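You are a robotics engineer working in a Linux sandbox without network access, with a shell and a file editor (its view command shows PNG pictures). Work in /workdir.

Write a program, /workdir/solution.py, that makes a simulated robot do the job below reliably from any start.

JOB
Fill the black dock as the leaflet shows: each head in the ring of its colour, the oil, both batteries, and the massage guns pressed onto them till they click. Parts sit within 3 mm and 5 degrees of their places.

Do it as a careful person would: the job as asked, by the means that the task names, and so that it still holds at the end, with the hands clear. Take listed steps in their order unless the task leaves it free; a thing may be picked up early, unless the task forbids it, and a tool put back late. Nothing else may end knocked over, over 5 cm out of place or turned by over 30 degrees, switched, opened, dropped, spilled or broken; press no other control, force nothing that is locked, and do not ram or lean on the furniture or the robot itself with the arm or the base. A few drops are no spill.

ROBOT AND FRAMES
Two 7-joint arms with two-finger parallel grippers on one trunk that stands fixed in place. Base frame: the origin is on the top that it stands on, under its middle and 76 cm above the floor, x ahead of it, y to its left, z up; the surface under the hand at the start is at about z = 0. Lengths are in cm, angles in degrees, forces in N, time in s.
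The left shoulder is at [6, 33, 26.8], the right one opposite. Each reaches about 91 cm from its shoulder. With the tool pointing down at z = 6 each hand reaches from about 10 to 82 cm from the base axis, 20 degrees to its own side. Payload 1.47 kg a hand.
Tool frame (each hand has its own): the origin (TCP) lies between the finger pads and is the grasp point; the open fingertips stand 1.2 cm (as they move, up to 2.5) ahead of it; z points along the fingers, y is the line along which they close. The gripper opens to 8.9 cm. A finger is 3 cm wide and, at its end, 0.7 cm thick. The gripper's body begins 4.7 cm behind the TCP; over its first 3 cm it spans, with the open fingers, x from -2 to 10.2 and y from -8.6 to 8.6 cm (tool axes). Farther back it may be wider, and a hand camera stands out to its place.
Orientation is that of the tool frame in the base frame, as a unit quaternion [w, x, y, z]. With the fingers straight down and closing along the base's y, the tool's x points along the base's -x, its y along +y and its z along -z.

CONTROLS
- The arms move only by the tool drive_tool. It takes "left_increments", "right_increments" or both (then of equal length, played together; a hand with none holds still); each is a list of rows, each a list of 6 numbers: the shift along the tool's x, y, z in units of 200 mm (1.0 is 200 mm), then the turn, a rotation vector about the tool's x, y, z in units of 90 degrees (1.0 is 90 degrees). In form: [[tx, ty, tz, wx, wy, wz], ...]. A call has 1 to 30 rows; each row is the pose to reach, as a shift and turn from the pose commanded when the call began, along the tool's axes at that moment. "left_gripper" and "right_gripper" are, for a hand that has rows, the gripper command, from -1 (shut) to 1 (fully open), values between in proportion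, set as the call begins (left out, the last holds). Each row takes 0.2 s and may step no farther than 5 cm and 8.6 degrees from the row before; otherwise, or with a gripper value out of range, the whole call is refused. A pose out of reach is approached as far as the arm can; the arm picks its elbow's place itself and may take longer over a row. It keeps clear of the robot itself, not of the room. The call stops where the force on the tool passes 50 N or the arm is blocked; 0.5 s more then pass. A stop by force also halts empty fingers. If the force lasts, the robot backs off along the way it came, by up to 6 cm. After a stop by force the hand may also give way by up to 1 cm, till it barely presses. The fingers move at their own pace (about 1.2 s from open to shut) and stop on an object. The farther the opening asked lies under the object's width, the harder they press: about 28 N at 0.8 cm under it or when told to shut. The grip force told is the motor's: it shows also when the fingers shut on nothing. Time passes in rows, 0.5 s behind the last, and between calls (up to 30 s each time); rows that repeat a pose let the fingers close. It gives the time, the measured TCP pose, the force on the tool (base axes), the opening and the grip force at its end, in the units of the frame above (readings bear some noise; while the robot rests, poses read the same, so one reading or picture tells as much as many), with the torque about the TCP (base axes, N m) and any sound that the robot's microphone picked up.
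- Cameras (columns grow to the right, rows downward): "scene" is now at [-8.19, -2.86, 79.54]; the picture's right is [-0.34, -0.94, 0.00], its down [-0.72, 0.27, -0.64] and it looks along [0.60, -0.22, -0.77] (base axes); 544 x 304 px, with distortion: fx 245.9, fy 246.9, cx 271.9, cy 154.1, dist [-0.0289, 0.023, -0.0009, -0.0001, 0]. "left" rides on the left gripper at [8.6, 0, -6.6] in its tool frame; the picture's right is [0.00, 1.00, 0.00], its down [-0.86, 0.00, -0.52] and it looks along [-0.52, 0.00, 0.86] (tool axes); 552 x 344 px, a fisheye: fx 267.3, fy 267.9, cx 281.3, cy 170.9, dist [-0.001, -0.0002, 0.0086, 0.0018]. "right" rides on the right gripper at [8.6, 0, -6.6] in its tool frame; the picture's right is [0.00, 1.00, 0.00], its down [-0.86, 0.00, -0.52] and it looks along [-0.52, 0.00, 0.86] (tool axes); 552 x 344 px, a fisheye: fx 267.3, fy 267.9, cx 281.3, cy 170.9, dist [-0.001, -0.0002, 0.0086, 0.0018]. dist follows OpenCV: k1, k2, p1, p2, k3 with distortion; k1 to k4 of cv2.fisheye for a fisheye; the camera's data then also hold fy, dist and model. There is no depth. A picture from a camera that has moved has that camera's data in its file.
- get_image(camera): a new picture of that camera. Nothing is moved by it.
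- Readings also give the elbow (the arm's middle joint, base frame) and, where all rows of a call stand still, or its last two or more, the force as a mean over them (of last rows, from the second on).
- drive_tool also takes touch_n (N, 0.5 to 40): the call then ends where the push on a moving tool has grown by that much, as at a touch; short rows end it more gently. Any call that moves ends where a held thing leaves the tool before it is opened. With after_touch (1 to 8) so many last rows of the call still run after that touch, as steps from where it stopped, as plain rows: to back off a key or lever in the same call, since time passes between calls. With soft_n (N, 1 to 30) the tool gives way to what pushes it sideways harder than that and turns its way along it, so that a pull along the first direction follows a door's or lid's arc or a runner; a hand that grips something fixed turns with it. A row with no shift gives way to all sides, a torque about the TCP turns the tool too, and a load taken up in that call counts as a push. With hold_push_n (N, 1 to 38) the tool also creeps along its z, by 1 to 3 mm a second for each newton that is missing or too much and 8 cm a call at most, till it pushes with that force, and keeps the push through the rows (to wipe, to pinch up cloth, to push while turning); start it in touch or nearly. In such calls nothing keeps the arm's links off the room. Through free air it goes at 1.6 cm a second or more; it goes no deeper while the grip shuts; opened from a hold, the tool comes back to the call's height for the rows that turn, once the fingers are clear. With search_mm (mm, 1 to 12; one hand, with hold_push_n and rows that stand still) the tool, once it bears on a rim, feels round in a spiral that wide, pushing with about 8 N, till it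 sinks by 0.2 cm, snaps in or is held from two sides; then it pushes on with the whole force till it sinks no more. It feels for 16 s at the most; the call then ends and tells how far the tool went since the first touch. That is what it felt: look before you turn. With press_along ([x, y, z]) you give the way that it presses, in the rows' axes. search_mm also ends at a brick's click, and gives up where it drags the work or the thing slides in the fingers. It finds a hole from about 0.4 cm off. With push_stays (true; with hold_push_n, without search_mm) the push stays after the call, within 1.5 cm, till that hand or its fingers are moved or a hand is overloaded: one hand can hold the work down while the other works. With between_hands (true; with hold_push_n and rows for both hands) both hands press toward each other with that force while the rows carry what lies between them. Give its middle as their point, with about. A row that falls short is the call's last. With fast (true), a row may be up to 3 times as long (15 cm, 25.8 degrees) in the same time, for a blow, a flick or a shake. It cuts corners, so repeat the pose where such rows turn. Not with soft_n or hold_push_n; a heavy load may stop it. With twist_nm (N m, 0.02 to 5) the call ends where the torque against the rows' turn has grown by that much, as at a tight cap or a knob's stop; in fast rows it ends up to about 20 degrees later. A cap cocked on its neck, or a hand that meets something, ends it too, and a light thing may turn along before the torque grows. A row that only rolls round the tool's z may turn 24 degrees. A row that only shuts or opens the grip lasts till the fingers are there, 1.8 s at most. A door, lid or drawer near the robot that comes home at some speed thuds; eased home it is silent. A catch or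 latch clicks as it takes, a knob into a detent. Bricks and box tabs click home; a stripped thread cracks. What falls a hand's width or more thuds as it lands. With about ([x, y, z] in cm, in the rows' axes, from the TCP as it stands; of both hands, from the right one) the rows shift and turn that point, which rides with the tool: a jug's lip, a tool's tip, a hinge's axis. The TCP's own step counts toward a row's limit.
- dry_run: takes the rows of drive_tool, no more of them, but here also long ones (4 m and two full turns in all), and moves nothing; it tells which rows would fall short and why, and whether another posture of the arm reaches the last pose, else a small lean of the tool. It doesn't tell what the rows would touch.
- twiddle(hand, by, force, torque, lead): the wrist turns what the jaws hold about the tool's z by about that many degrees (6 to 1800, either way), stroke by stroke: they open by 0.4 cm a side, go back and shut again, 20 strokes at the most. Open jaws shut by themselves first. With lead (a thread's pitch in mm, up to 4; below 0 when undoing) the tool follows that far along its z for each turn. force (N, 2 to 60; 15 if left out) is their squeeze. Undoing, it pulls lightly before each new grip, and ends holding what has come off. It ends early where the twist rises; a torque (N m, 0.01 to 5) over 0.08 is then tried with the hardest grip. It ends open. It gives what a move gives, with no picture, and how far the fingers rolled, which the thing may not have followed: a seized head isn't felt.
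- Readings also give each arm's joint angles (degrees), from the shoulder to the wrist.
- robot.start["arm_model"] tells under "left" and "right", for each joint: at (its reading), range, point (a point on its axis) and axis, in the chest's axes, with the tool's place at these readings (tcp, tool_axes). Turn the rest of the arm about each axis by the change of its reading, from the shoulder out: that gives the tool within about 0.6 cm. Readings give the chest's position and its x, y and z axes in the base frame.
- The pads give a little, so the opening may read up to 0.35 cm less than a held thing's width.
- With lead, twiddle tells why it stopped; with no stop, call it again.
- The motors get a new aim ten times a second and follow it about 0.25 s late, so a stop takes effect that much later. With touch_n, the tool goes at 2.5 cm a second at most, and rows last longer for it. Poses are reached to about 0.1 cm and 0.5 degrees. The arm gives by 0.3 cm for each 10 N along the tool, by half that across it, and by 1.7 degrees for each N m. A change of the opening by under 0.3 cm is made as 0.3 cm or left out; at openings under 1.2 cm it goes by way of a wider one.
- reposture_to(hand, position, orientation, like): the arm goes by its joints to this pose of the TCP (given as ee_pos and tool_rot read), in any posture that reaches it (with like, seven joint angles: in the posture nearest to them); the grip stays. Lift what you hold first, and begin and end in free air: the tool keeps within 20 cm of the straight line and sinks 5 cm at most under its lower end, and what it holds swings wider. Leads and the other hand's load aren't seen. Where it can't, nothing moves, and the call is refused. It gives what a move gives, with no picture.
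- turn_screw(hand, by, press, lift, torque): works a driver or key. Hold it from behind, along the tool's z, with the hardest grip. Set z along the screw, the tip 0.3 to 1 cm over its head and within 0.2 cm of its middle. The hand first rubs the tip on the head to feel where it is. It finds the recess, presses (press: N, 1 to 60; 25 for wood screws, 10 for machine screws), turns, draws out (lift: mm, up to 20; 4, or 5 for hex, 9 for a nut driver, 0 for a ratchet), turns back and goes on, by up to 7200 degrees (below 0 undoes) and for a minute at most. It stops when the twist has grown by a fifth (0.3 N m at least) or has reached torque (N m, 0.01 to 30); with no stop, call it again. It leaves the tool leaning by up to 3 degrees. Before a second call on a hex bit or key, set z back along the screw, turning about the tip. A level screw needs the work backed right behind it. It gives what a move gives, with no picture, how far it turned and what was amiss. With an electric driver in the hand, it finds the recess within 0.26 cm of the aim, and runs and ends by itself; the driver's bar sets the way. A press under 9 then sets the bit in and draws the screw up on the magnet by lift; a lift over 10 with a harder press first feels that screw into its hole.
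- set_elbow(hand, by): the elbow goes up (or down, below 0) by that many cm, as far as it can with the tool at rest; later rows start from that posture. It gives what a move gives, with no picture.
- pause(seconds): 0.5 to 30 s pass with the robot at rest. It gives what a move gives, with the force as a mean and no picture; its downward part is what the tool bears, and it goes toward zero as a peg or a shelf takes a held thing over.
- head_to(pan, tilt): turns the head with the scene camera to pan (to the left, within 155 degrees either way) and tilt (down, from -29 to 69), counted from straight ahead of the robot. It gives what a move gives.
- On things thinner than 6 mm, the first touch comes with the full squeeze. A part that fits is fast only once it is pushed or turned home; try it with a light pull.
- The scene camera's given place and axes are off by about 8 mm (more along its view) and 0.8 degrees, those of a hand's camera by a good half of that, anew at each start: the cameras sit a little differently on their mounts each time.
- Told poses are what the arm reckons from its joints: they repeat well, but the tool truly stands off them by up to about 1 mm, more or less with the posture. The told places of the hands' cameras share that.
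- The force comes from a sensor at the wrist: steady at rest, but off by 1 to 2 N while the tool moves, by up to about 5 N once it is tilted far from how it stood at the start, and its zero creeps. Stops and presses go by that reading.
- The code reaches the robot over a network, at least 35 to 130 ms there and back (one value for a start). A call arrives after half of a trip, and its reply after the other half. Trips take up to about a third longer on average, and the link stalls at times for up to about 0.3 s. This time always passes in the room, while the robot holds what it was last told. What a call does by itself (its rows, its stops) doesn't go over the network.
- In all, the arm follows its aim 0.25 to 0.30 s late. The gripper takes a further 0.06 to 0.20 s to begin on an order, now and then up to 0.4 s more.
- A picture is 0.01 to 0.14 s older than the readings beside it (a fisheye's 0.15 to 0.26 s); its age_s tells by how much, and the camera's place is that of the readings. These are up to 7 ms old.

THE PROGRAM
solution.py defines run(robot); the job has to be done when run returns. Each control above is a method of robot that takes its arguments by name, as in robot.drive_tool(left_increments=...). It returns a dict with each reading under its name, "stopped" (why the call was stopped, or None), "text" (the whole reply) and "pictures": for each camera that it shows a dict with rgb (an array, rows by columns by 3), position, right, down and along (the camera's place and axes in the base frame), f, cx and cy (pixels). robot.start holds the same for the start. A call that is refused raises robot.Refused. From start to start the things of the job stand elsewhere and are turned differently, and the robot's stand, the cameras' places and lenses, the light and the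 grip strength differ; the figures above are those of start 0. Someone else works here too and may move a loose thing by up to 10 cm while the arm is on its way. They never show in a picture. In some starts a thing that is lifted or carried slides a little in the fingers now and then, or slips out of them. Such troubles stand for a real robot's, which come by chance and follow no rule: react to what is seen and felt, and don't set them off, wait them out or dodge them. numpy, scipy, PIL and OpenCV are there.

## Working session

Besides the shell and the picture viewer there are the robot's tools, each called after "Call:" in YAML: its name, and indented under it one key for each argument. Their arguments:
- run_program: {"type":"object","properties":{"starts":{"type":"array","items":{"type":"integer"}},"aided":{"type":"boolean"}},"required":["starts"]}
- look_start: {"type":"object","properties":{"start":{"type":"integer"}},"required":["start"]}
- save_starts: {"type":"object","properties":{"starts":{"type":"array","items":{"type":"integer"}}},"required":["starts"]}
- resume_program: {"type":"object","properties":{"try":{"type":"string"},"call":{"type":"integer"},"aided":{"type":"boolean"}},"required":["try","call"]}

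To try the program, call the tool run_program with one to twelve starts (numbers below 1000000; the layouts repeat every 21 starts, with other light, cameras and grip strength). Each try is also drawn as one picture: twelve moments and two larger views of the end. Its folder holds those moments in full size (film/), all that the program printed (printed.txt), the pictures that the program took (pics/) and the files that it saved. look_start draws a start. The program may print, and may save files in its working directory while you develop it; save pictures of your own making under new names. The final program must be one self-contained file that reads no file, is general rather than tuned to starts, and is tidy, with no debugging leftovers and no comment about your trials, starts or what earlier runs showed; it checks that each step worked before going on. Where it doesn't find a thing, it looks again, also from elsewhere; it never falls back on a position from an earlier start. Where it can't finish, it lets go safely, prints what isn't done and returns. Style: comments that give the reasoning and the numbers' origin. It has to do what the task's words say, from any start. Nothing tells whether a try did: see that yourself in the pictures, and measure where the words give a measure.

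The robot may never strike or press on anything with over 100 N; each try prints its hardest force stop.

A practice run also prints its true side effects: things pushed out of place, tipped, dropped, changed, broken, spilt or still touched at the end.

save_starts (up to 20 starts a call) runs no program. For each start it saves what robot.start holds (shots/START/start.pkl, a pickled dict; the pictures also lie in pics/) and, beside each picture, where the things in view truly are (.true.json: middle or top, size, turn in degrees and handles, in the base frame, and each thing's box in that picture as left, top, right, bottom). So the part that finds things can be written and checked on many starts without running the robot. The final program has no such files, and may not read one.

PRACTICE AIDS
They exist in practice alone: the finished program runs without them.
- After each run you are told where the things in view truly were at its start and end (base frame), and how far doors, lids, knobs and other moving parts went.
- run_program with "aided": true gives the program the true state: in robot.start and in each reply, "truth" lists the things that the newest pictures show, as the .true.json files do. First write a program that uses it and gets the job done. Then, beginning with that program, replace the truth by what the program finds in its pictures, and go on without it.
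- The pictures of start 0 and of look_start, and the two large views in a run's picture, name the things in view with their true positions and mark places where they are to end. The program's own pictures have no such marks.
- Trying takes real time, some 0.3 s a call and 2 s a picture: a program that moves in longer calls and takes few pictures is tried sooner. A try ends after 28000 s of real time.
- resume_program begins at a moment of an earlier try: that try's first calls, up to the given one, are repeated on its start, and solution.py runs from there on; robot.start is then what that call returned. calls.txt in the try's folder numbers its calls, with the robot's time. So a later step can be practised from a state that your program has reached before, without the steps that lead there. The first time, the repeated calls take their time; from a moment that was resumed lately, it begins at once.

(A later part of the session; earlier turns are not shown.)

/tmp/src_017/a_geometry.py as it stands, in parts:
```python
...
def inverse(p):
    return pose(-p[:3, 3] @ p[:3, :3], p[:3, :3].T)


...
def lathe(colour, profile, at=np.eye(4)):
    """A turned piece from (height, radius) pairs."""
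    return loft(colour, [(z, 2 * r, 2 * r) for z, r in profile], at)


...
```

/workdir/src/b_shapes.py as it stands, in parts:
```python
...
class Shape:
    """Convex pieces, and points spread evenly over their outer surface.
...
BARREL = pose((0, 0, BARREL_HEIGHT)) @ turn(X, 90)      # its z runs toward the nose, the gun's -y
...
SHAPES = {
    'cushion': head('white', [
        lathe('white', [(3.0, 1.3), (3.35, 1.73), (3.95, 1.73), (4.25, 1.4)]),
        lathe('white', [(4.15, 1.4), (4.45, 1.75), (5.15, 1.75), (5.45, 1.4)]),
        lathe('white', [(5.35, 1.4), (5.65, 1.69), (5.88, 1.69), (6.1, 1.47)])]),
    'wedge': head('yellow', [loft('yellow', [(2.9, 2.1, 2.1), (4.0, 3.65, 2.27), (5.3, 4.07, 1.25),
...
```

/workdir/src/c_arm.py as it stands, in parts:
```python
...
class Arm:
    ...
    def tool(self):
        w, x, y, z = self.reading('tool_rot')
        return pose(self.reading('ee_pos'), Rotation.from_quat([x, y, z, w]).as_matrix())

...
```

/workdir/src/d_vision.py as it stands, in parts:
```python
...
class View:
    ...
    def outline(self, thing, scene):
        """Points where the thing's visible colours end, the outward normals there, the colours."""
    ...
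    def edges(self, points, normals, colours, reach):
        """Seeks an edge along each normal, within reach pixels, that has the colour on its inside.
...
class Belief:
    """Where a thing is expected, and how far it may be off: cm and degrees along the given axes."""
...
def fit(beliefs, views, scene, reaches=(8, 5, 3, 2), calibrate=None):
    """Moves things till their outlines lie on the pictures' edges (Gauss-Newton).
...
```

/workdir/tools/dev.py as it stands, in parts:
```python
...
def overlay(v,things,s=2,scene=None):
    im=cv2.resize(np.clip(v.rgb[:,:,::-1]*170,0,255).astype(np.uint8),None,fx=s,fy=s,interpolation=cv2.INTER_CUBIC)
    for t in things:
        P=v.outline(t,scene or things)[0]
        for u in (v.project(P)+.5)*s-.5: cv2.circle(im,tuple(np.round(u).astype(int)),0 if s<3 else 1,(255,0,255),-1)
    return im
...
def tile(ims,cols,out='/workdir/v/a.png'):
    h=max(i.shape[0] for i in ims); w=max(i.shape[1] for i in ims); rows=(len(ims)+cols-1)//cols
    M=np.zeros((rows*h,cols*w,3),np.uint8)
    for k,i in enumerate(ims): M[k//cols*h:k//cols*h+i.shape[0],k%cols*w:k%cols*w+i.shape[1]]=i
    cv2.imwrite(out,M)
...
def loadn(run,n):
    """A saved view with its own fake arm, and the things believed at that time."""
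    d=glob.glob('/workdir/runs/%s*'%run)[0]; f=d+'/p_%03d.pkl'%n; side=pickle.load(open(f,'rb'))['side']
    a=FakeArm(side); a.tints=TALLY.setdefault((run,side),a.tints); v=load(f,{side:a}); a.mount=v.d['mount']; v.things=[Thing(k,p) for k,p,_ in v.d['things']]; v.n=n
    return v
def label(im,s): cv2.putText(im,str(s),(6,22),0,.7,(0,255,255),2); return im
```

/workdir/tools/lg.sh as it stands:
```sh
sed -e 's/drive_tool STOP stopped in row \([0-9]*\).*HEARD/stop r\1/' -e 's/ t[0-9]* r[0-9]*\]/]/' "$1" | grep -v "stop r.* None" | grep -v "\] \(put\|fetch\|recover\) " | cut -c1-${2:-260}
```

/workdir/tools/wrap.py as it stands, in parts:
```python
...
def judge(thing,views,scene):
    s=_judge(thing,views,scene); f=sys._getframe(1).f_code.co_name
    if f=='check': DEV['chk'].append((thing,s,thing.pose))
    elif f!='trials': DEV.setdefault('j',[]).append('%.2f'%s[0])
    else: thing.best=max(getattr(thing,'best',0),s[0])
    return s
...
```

```bash
cd /workdir; cat > /tmp/t1.py <<'E'
exec(open('/workdir/tools/dev.py').read())
ims=[]
for run,n in [('019_start3',91),('019_start3',92),('019_start3',116),('019_start25',58)]:
    v=loadn(run,n); t=v.arm.load
    if t is None: print('no load',run,n); continue
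    print(judge(t,[v],v.things))
    ims.append(label(overlay(v,[t],2,v.things),f'{run} {n}'))
tile(ims,2)
E
OMP_NUM_THREADS=1 python /tmp/t1.py; sh tools/lg.sh runs/019_start41/log.txt 200 | sed -n '/take r gun/,$p' | head -70
```

```text
(np.float64(0.3191489361702128), np.int64(0))
(np.float64(0.3880597014925373), np.int64(0))
(np.float64(0.5358490566037736), np.int64(1))
(np.float64(0.6924848484848485), np.int64(0))
[c244] take r gun [ 58.  -50.1   8.7] y89 l0 c1.60 q[ 4. 33.  2. 88. -1. 60. 87.]
[c247]  check [53] gun 0.81/1 d0.05 a0.1 err[-0.12 -0.11 -0.05] y-0 t0/0 | tray 0.83/1 d0.13 a0.9 
[c249]  feel left -0.01 F [-0.1 -0.1  0.2] off [-0.02 -0.02 -0.01]
[c253]  hold 54 gun ['0.71', '0.71', '0.71', '0.69', '0.70'] d [-0.  0. -0.] rot [ 0. -0. -0.] w4.91 err[-0.1  -0.13  0.03] y-0 t0/1
[c256]  hold 55 gun ['0.72', '0.72', '0.73', '0.72', '0.73'] d [ 0. -0.  0.] rot [0. 0. 0.] w4.91 err[ 0.1  -0.12  0.03] y0 t0/1
[c256]  check [55] fork 0.90/1 d0.05 a0.3  | oil 0.78/1 d0.04 a0.2  | battery 0.86/1 d0.05 a0.4 
[c259]  hold 56 gun ['0.69', '0.69', '0.68', '0.69', '0.68'] d [0. 0. 0.] rot [-0. -0. -0.] w4.91 err[ 0.07 -0.04  0.01] y0 t0/0
[c259]  check [56] bullet 1.00/1 d0.08 a0.2  | flat 0.99/1 d0.09 a0.0 
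[c259] lower r gun [ 42.4 -19.8   8.3] y-150 l0 c1.60 SPOT q[ -3.  -7.  23. 143.   4.  43. -13.]
[c261]  feel left 0.40 F [-0.2  0.2 -2.8] off [0.06 0.05 0.4 ]
[c265]  check [57] bullet 1.00/1 d0.08 a0.2  | flat 0.88/1 d0.10 a0.3  | gun 0.80/1 d0.22 a0.2 err[ 0.06  0.01 -0.05] y-0 t0/0
[c265] take r gun [ 42.4 -19.6   8.3] y-150 l0 c1.60 q[ -2. -10.  22. 140.   6.  50. -14.]
[c268]  check [58] bullet 0.97/1 d0.07 a0.1  | flat 0.93/1 d0.10 a0.2  | gun 0.79/1 d0.01 a0.1 err[ 0.05  0.   -0.05] y-0 t0/0
[c270]  feel left 0.04 F [-0.1  0.2 -0.1] off [-0.01 -0.04  0.04]
[c274]  hold 59 gun ['0.69', '0.69', '0.69', '0.69', '0.69'] d [-0.  0.  0.] rot [ 0. -0.  0.] w4.91 err[0.07 0.01 0.05] y-0 t0/0
[c277]  hold 60 gun ['0.77', '0.77', '0.77', '0.77', '0.76'] d [ 0. -0.  0.] rot [-0. -0.  0.] w4.91 err[-0.02 -0.04  0.03] y0 t0/0
[c277]  check [60] fork 0.90/1 d0.07 a0.7  | oil 0.79/1 d0.05 a0.1  | battery 0.84/1 d0.06 a0.4 
[c280]  hold 61 gun ['0.69', '0.69', '0.69', '0.69', '0.69'] d [ 0. -0.  0.] rot [-0. -0.  0.] w4.91 err[ 0.04 -0.03  0.03] y-0 t0/1
[c280]  check [61] bullet 0.97/1 d0.05 a0.2  | flat 1.00/1 d0.08 a0.1 
[c280] lower r gun [ 42.4 -19.8   8.3] y-150 l0 c1.60 SPOT q[ -1.  -7.  21. 143.   3.  44. -12.]
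[c282]  feel left 0.72 F [ 0.2  0.6 -3. ] off [ 0.03 -0.    0.72]
[c286]  check [62] bullet 0.97/1 d0.10 a0.1  | flat 0.92/1 d0.09 a0.2  | gun 0.80/1 d0.30 a0.3 err[ 0.02  0.02 -0.05] y-0 t0/0
[c286] take r gun [ 42.5 -20.    8.3] y-150 l0 c1.60 q[ -0. -11.  20. 140.   5.  50. -14.]
[c289]  check [63] bullet 0.94/1 d0.09 a0.2  | flat 0.93/1 d0.09 a0.1  | gun 0.79/1 d0.01 a0.1 err[ 0.02  0.01 -0.05] y-0 t0/0
[c291]  feel left -0.02 F [-0.3  0.   0. ] off [-0.02 -0.02 -0.02]
Looking again: stopped in row 11 (right hand): the held thing left the tool; the commanded pose is now the measured one
[c296] survey r 
[c300]    elbow [-13. -16.  26. 135.   3.  58.  71.] [-13. -16.  26. 135.   3.  58.  71.]
[c301]    elbow [-13. -16.  26. 135.   3.  58.  71.] [-13. -16.  26. 135.   3.  58.  71.]
[c305]  search [64, 65] [ 42. -20.   3.] not:  hunches []
      found gun 0.87 [ 42.24 -20.04   5.55] yaw -60 tilt 0 err[-0.06  0.06 -0.05] y0 t0/0 
[c305]  check [64, 65] dock 0.83/2 d0.04 a0.0 err[-0.07 -0.01  0.02] y0 t0/0 | wedge 0.87/2 d0.08 a0.7 err[-0.07  0.03  0.01] y-0 t0/0 | fork 0.91/2 d0.08 a0.3 err[ 0.01 -0.    0.01] y-0 t0/0 | bullet
[c305] take r gun [ 42.6 -19.8   8.3] y-150 l0 c1.60 q[ 13. -14.  10. 135.   8.  58. -80.]
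[c308]  check [66] bullet 0.97/1 d0.05 a0.0  | flat 0.90/1 d0.05 a0.2  | gun 0.81/1 d0.04 a0.1 err[-0.04  0.03 -0.05] y0 t0/0
[c310]  feel left -0.03 F [-0.3  0.3  0.3] off [ 0.04  0.01 -0.03]
[c314]  hold 67 gun ['0.69', '0.69', '0.69', '0.69', '0.68'] d [ 0.  0. -0.] rot [-0.  0. -0.] w4.97 err[ 0.12 -0.01  0.05] y0 t0/0
[c317]  hold 68 gun ['0.73', '0.73', '0.74', '0.73', '0.74'] d [-0. -0. -0.] rot [-0. -0. -0.] w4.97 err[ 0.08 -0.01 -0.09] y-1 t0/1
[c317]  check [68] fork 0.92/1 d0.07 a0.2  | oil 0.79/1 d0.06 a0.2  | battery 0.87/1 d0.08 a0.4 
[c320]  hold 69 gun ['0.69', '0.69', '0.69', '0.69', '0.69'] d [0. 0. 0.] rot [-0.  0. -0.] w4.97 err[0.09 0.05 0.02] y-1 t0/0
[c320]  check [69] bullet 1.00/1 d0.05 a0.2  | flat 0.99/1 d0.06 a0.0 
[c320] lower r gun [ 42.4 -19.8   8.3] y-150 l0 c1.60 SPOT q[  1.  -7.  19. 143.   3.  44. -13.]
[c322]  feel left 0.32 F [ 0.   0.3 -2.3] off [ 0.03 -0.02  0.32]
[c326]  check [70] bullet 0.94/1 d0.06 a0.0  | flat 0.88/1 d0.06 a0.3  | gun 0.79/1 d0.07 a0.5 err[ 0.04  0.02 -0.05] y0 t0/0
[c326] take r gun [ 42.3 -19.7   8.3] y-150 l0 c1.60 q[  1. -10.  19. 141.   4.  49. -14.]
[c329]  check [71] bullet 0.94/1 d0.04 a0.0  | flat 0.88/1 d0.06 a0.1  | gun 0.80/1 d0.00 a0.0 err[ 0.04  0.02 -0.05] y1 t0/0
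[c331]  feel left 0.04 F [-0.2  0.3  0.3] off [-0.03 -0.01  0.04]
[c335]  hold 72 gun ['0.69', '0.69', '0.69', '0.69', '0.69'] d [ 0. -0. -0.] rot [-0. -0. -0.] w4.91 err[ 0.02 -0.03  0.02] y-0 t0/1
[c338]  hold 73 gun ['0.73', '0.73', '0.73', '0.73', '0.17'] d [ 0. -0.  0.] rot [-0. -0.  0.] w4.91 err[-0.04  0.21  0.28] y0 t0/4
[c338]  check [73] fork 0.84/1 d0.09 a0.3  | oil 0.72/1 d0.05 a0.3  | battery 0.90/1 d0.08 a0.5 
[c341]  hold 74 gun ['0.70', '0.70', '0.69', '0.70', '0.69'] d [-0.  0.  0.] rot [ 0.  0. -0.] w4.91 err[-0.1   0.18  0.37] y-0 t0/4
[c341]  check [74] bullet 1.00/1 d0.04 a0.1  | flat 1.00/1 d0.06 a0.2 
[c341] lower r gun [ 42.4 -19.8   8.3] y-150 l0 c1.60 SPOT q[  2.  -7.  18. 143.   4.  43. -12.]
[c343]  feel left 0.79 F [-0.3 -0.3 -2.7] off [0.01 0.02 0.79]
[c347]  check [75] bullet 0.94/1 d0.06 a0.1  | flat 0.95/1 d0.07 a0.1  | gun 0.79/1 d0.77 a0.1 err[ 0.01  0.05 -0.05] y-0 t0/0
[c347] take r gun [ 42.8 -20.4   8.3] y-150 l0 c1.60 q[  3. -11.  17. 141.   4.  50. -13.]
[c350]  check [76] bullet 0.97/1 d0.06 a0.1  | flat 0.85/1 d0.06 a0.0  | gun 0.79/1 d0.02 a0.1 err[ 0.02  0.06 -0.05] y0 t0/0
[c352]  feel left -0.07 F [ 0.  -0.1  0.5] off [ 0.04  0.03 -0.07]
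[c356]  hold 77 gun ['0.69', '0.69', '0.69', '0.69', '0.69'] d [-0.  0.  0.] rot [ 0. -0. -0.] w4.91 err[ 0.06  0.1  -0.08] y0 t0/1
[c359]  hold 78 gun ['0.76', '0.76', '0.74', '0.75', '0.75'] d [ 0. -0.  0.] rot [0. 0. 0.] w4.91 err[ 0.12 -0.05 -0.07] y-0 t0/1
[c359]  check [78] fork 0.90/1 d0.07 a0.1  | oil 0.75/1 d0.05 a0.3  | battery 0.90/1 d0.08 a0.6 
[c362]  hold 79 gun ['0.67', '0.68', '0.69', '0.67', '0.68'] d [-0.  0.  0.] rot [-0.  0.  0.] w4.91 err[-0.01  0.31  0.36] y0 t0/5
[c362]  check [79] bullet 1.00/1 d0.06 a0.4  | flat 0.96/1 d0.07 a0.0 
[c362] lower r gun [ 42.4 -19.8   8.3] y-150 l0 c1.60 SPOT q[  3.  -7.  16. 143.   3.  44. -12.]
[c364]  feel left 0.78 F [ 0.1  0.  -2.6] off [0.09 0.04 0.78]
[c368]  check [80] bullet 0.94/1 d0.04 a0.2  | flat 0.86/1 d0.05 a0.1  | gun 0.81/1 d0.78 a0.1 err[-0.06 -0.   -0.05] y-0 t0/0
[c368] take r gun [ 42.7 -20.5   8.3] y-150 l0 c1.60 q[  4. -10.  16. 140.   4.  50. -13.]
[c371]  check [81] bullet 0.94/1 d0.07 a0.1  | flat 0.92/1 d0.07 a0.3  | gun 0.82/1 d0.01 a0.1 err[-0.05 -0.01 -0.05] y0 t0/0
[c373]  feel left 0.03 F [-0.3 -0.1  0.1] off [ 0.03 -0.11  0.03]
[c377]  hold 82 gun ['0.69', '0.69', '0.69', '0.69', '0.69'] d [-0.  0. -0.] rot [ 0.  0. -0.] w4.91 err[-0.02 -0.04  0.06] y0 t0/1
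[c380]  hold 83 gun ['0.76', '0.76', '0.77', '0.76', '0.77'] d [-0. -0. -0.] rot [-0. -0.  0.] w4.91 err[ 0.07 -0.01 -0.02] y1 t0/0
```

View /workdir/v/a.png

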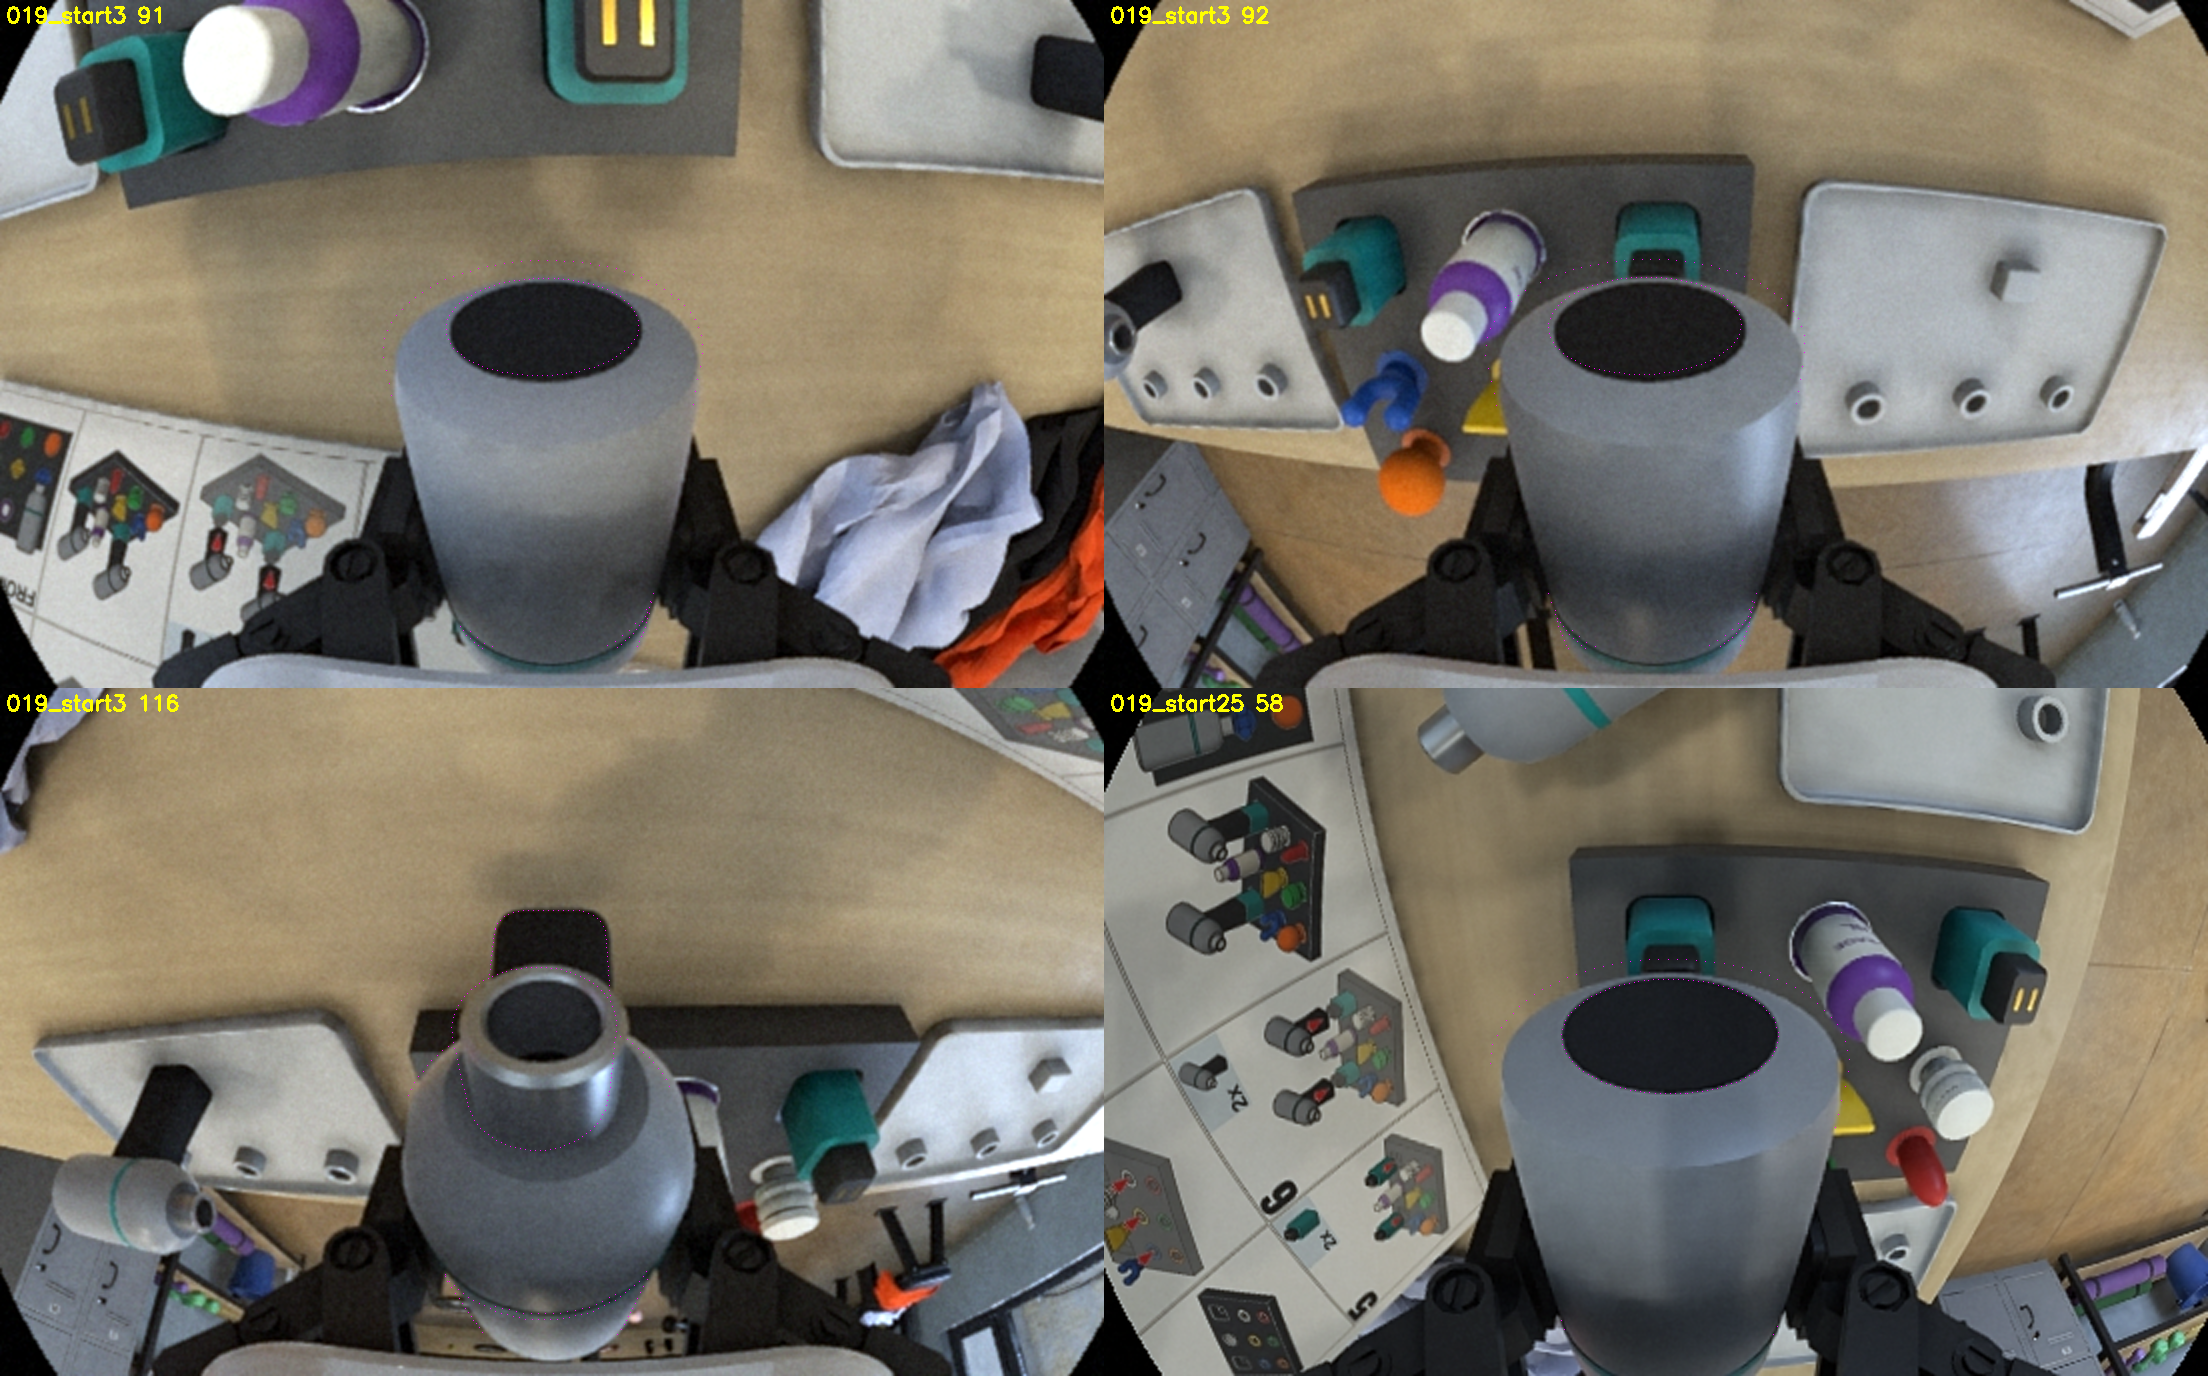

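```bash
cd /workdir; cat tools/t_hold2.py | head -50; cat > /tmp/t2.py <<'E'
exec(open('/workdir/tools/dev.py').read())
import scipy.optimize as so
def gun(p):
    z1,r2,z2,rb,a,b,c,d,e,f,g=p
    S=SHAPES['gun'].solids
    return Shape([S[0],S[1],lathe('grey',[(z2,r2),(z1,2.5),(1.25,2.5)],BARREL),S[3],
       lathe('grey',[(1.7,2.5),(a,2.5),(b,c),(d,e)],BARREL),lathe('steel',[(d,f),(g,f)],BARREL),lathe('black',[(z2-.03,rb),(z2,rb)],BARREL)],'teal',360,[],.5)
p=[-4.5,1.7,-5.2,1.5,3.1,4.05,2.17,4.75,1.47,1.02,6.15]
ims=[]
for run,n in [('019_start3',96),('019_start25',58),('019_start3',116),('019_start41',54)]:
    for k in range(n-8,n): loadn(run,k)
    v=loadn(run,n); t=v.arm.load; t.shape=gun(p)
    im=overlay(v,[t],4,v.things)[400:1376,650:1650]
    ims.append(label(np.ascontiguousarray(im),f'{run} {n}'))
tile(ims,2)
E
OMP_NUM_THREADS=1 python /tmp/t2.py
```

```text
exec(open('/workdir/tools/dev.py').read())
R=collections.defaultdict(list); T=[]
for run in sys.argv[1:]:
    d=glob.glob('/workdir/runs/%s'%run)[0]; seen=set()
    for f in sorted(glob.glob(d+'/p_*.pkl'))[::-1]:
        D=pickle.load(open(f,'rb'))
        if not D['load'] or D['load'] in seen: continue
        seen.add(D['load']); n=int(f[-7:-4]); v=loadn(run,n); a=v.arm; measure_hold(v,v.things); h0=a.hold
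        g=-v.tool[2,:3]
        for name,P in [('s.4',pose(-.4*g)),('s1.3',pose(-1.3*g)),('x.5',pose(.5*X)),('r8',None),('r-20',None),('r45',None),('r-90',None)]:
            if P is None: P=pose(Z)@turn(Y,-float(name[1:]))@pose(-Z)@pose(-.3*g)
            a.hold=P@h0; t0=time.time(); ok=measure_hold(v,v.things); T.append(time.time()-t0)
            e=np.linalg.norm(a.hold[:3,3]-h0[:3,3]); an=angle_between(a.hold[:3,2],h0[:3,2])
            R[name].append('%s:%s'%(a.load.kind[:3],'ok' if e<.3 and an<4 else ('%.1f/%.0f'%(e,an) if ok else 'none')))
for k,x in R.items(): print(k,sum(':ok' in i for i in x),'/',len(x),' '.join(i for i in x if ':ok' not in i))
print(np.mean(T))
```

View /workdir/v/a.png

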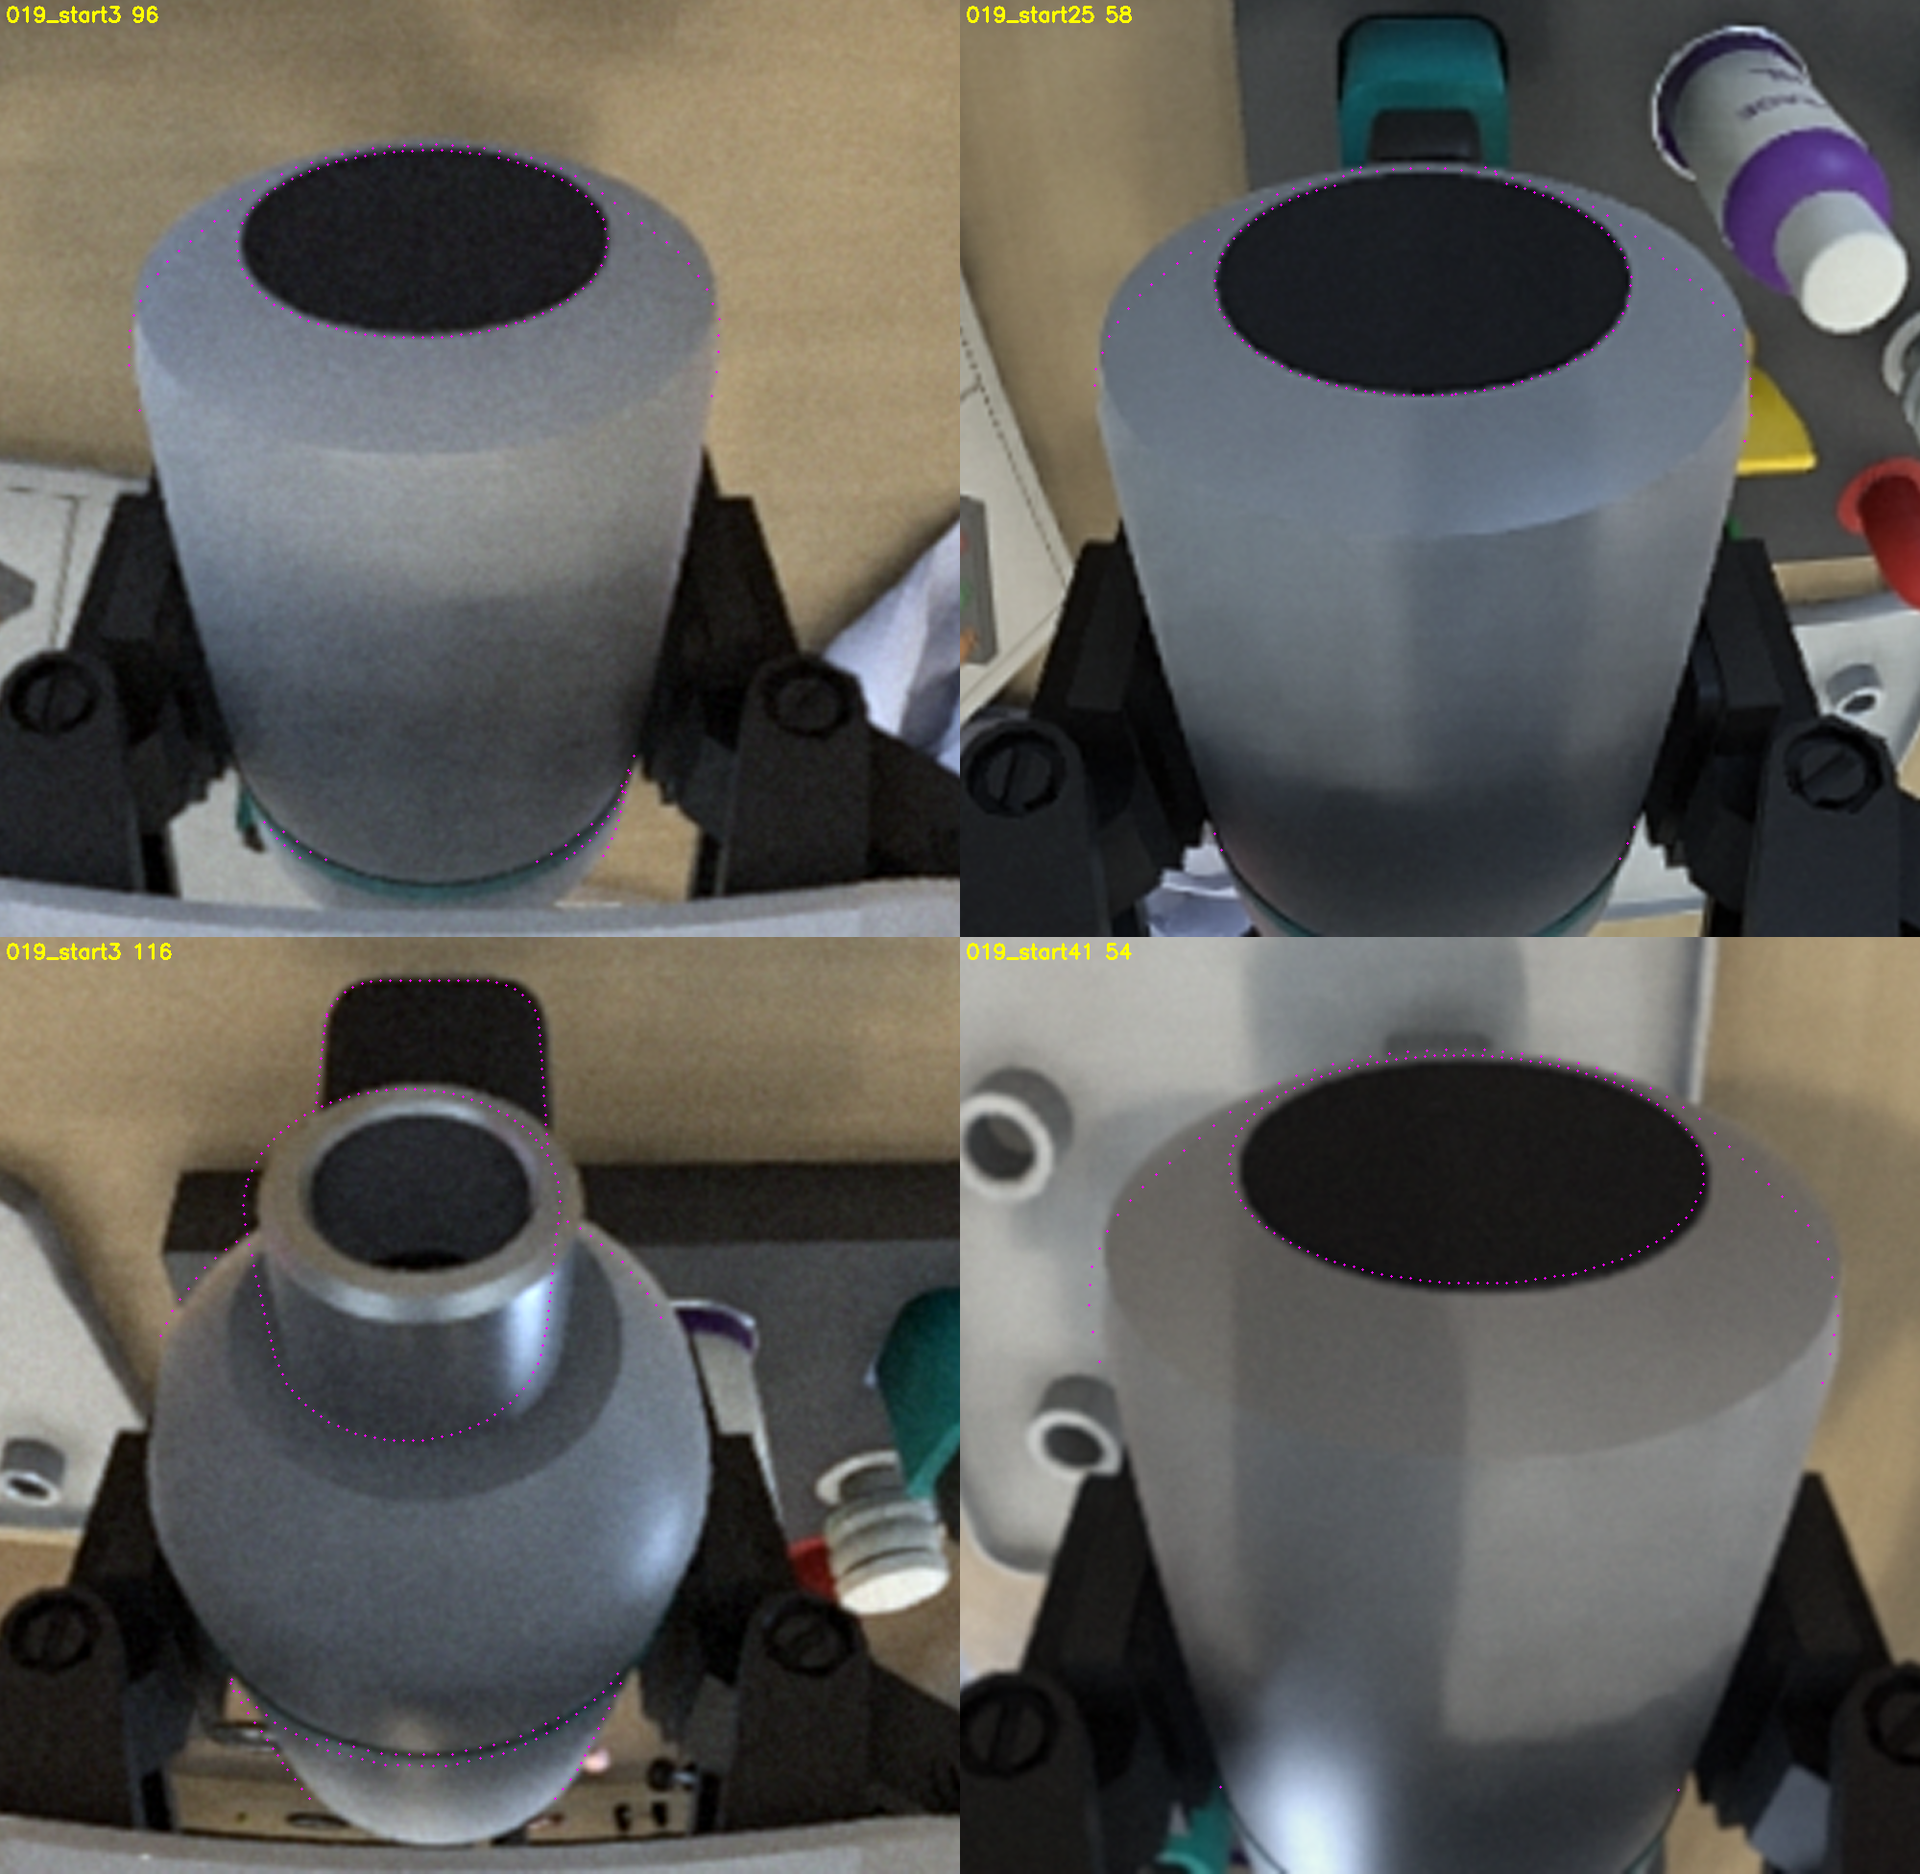

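```bash
cd /workdir; cat > /tmp/t3.py <<'E'
exec(open('/workdir/tools/dev.py').read())
def gun(z1,r1,rb):
    S=SHAPES['gun'].solids
    return Shape([S[0],S[1],lathe('grey',[(-5.2,rb),(z1,r1),(1.25,2.5)],BARREL),S[3],S[4],S[5],lathe('black',[(-5.22,rb),(-5.2,rb)],BARREL)],'teal',360,[],.5)
V=[]
for run,n in [('019_start3',96),('019_start3',91),('019_start25',58),('019_start41',59),('019_start41',67)]:
    for k in range(n-8,n): loadn(run,k)
    V.append(loadn(run,n))
for z1 in (-4.95,-4.85,-4.8,-4.7):
  for r1 in (2.35,2.42,2.5):
   for rb in (1.45,1.5):
    sh=gun(z1,r1,rb); E=[];D=[]
    for v in V:
        t=v.arm.load; t.shape=sh; t.pose=v.tool@v.arm.hold; p0=t.pose
        fit([Belief(t,(.1,.1,.1),(.5,.5,1))],[v],v.things)
        P,N,C=v.outline(t,v.things); o,s,sc=v.edges(P,N,C,3); E.append(np.mean(np.minimum(abs(o[s>.07]),1.5))); D.append((inverse(p0)@t.pose)[:3,3])
    print(z1,r1,rb,np.round(np.mean(E),3),np.round(E,2),np.mean(D,0))
E
OMP_NUM_THREADS=1 python /tmp/t3.py
```

```text
-4.95 2.35 1.45 0.615 [0.62 0.63 0.65 0.59 0.58] [-0.02  0.16  0.13]
-4.95 2.35 1.5 0.491 [0.47 0.49 0.48 0.51 0.49] [0.   0.01 0.02]
-4.95 2.42 1.45 0.601 [0.65 0.67 0.6  0.54 0.55] [-0.01  0.18  0.12]
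-4.95 2.42 1.5 0.619 [0.58 0.63 0.71 0.59 0.59] [-0.    0.01 -0.  ]
-4.95 2.5 1.45 0.528 [0.67 0.62 0.46 0.44 0.44] [-0.    0.19  0.13]
-4.95 2.5 1.5 0.596 [0.61 0.62 0.65 0.55 0.55] [ 0.    0.03 -0.  ]
-4.85 2.35 1.45 0.415 [0.59 0.68 0.26 0.27 0.28] [-0.01  0.15  0.16]
-4.85 2.35 1.5 0.546 [0.52 0.66 0.62 0.46 0.47] [0.01 0.03 0.05]
-4.85 2.42 1.45 0.529 [0.6  0.69 0.45 0.45 0.47] [-0.01  0.14  0.13]
-4.85 2.42 1.5 0.355 [0.39 0.47 0.34 0.28 0.29] [ 0.01  0.03 -0.  ]
-4.85 2.5 1.45 0.616 [0.68 0.69 0.61 0.56 0.55] [-0.01  0.15  0.14]
-4.85 2.5 1.5 0.532 [0.56 0.58 0.49 0.5  0.54] [-0.  0. -0.]
-4.8 2.35 1.45 0.526 [0.65 0.71 0.49 0.38 0.4 ] [-0.01  0.14  0.19]
-4.8 2.35 1.5 0.556 [0.56 0.67 0.64 0.46 0.45] [0.   0.01 0.05]
-4.8 2.42 1.45 0.469 [0.65 0.71 0.36 0.3  0.32] [-0.01  0.15  0.14]
-4.8 2.42 1.5 0.498 [0.49 0.63 0.56 0.4  0.4 ] [0.01 0.02 0.02]
-4.8 2.5 1.45 0.568 [0.76 0.79 0.45 0.4  0.44] [-0.01  0.11  0.13]
-4.8 2.5 1.5 0.429 [0.48 0.6  0.42 0.31 0.33] [ 0.    0.02 -0.01]
-4.7 2.35 1.45 0.536 [0.68 0.7  0.57 0.37 0.37] [-0.02  0.12  0.2 ]
-4.7 2.35 1.5 0.481 [0.52 0.63 0.6  0.31 0.36] [-0.    0.    0.04]
-4.7 2.42 1.45 0.54 [0.66 0.75 0.53 0.37 0.39] [-0.01  0.12  0.16]
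-4.7 2.42 1.5 0.509 [0.52 0.62 0.59 0.42 0.4 ] [-0.    0.    0.04]
-4.7 2.5 1.45 0.57 [0.74 0.78 0.55 0.38 0.4 ] [-0.01  0.12  0.15]
-4.7 2.5 1.5 0.511 [0.54 0.68 0.56 0.38 0.39] [0.   0.01 0.01]
```

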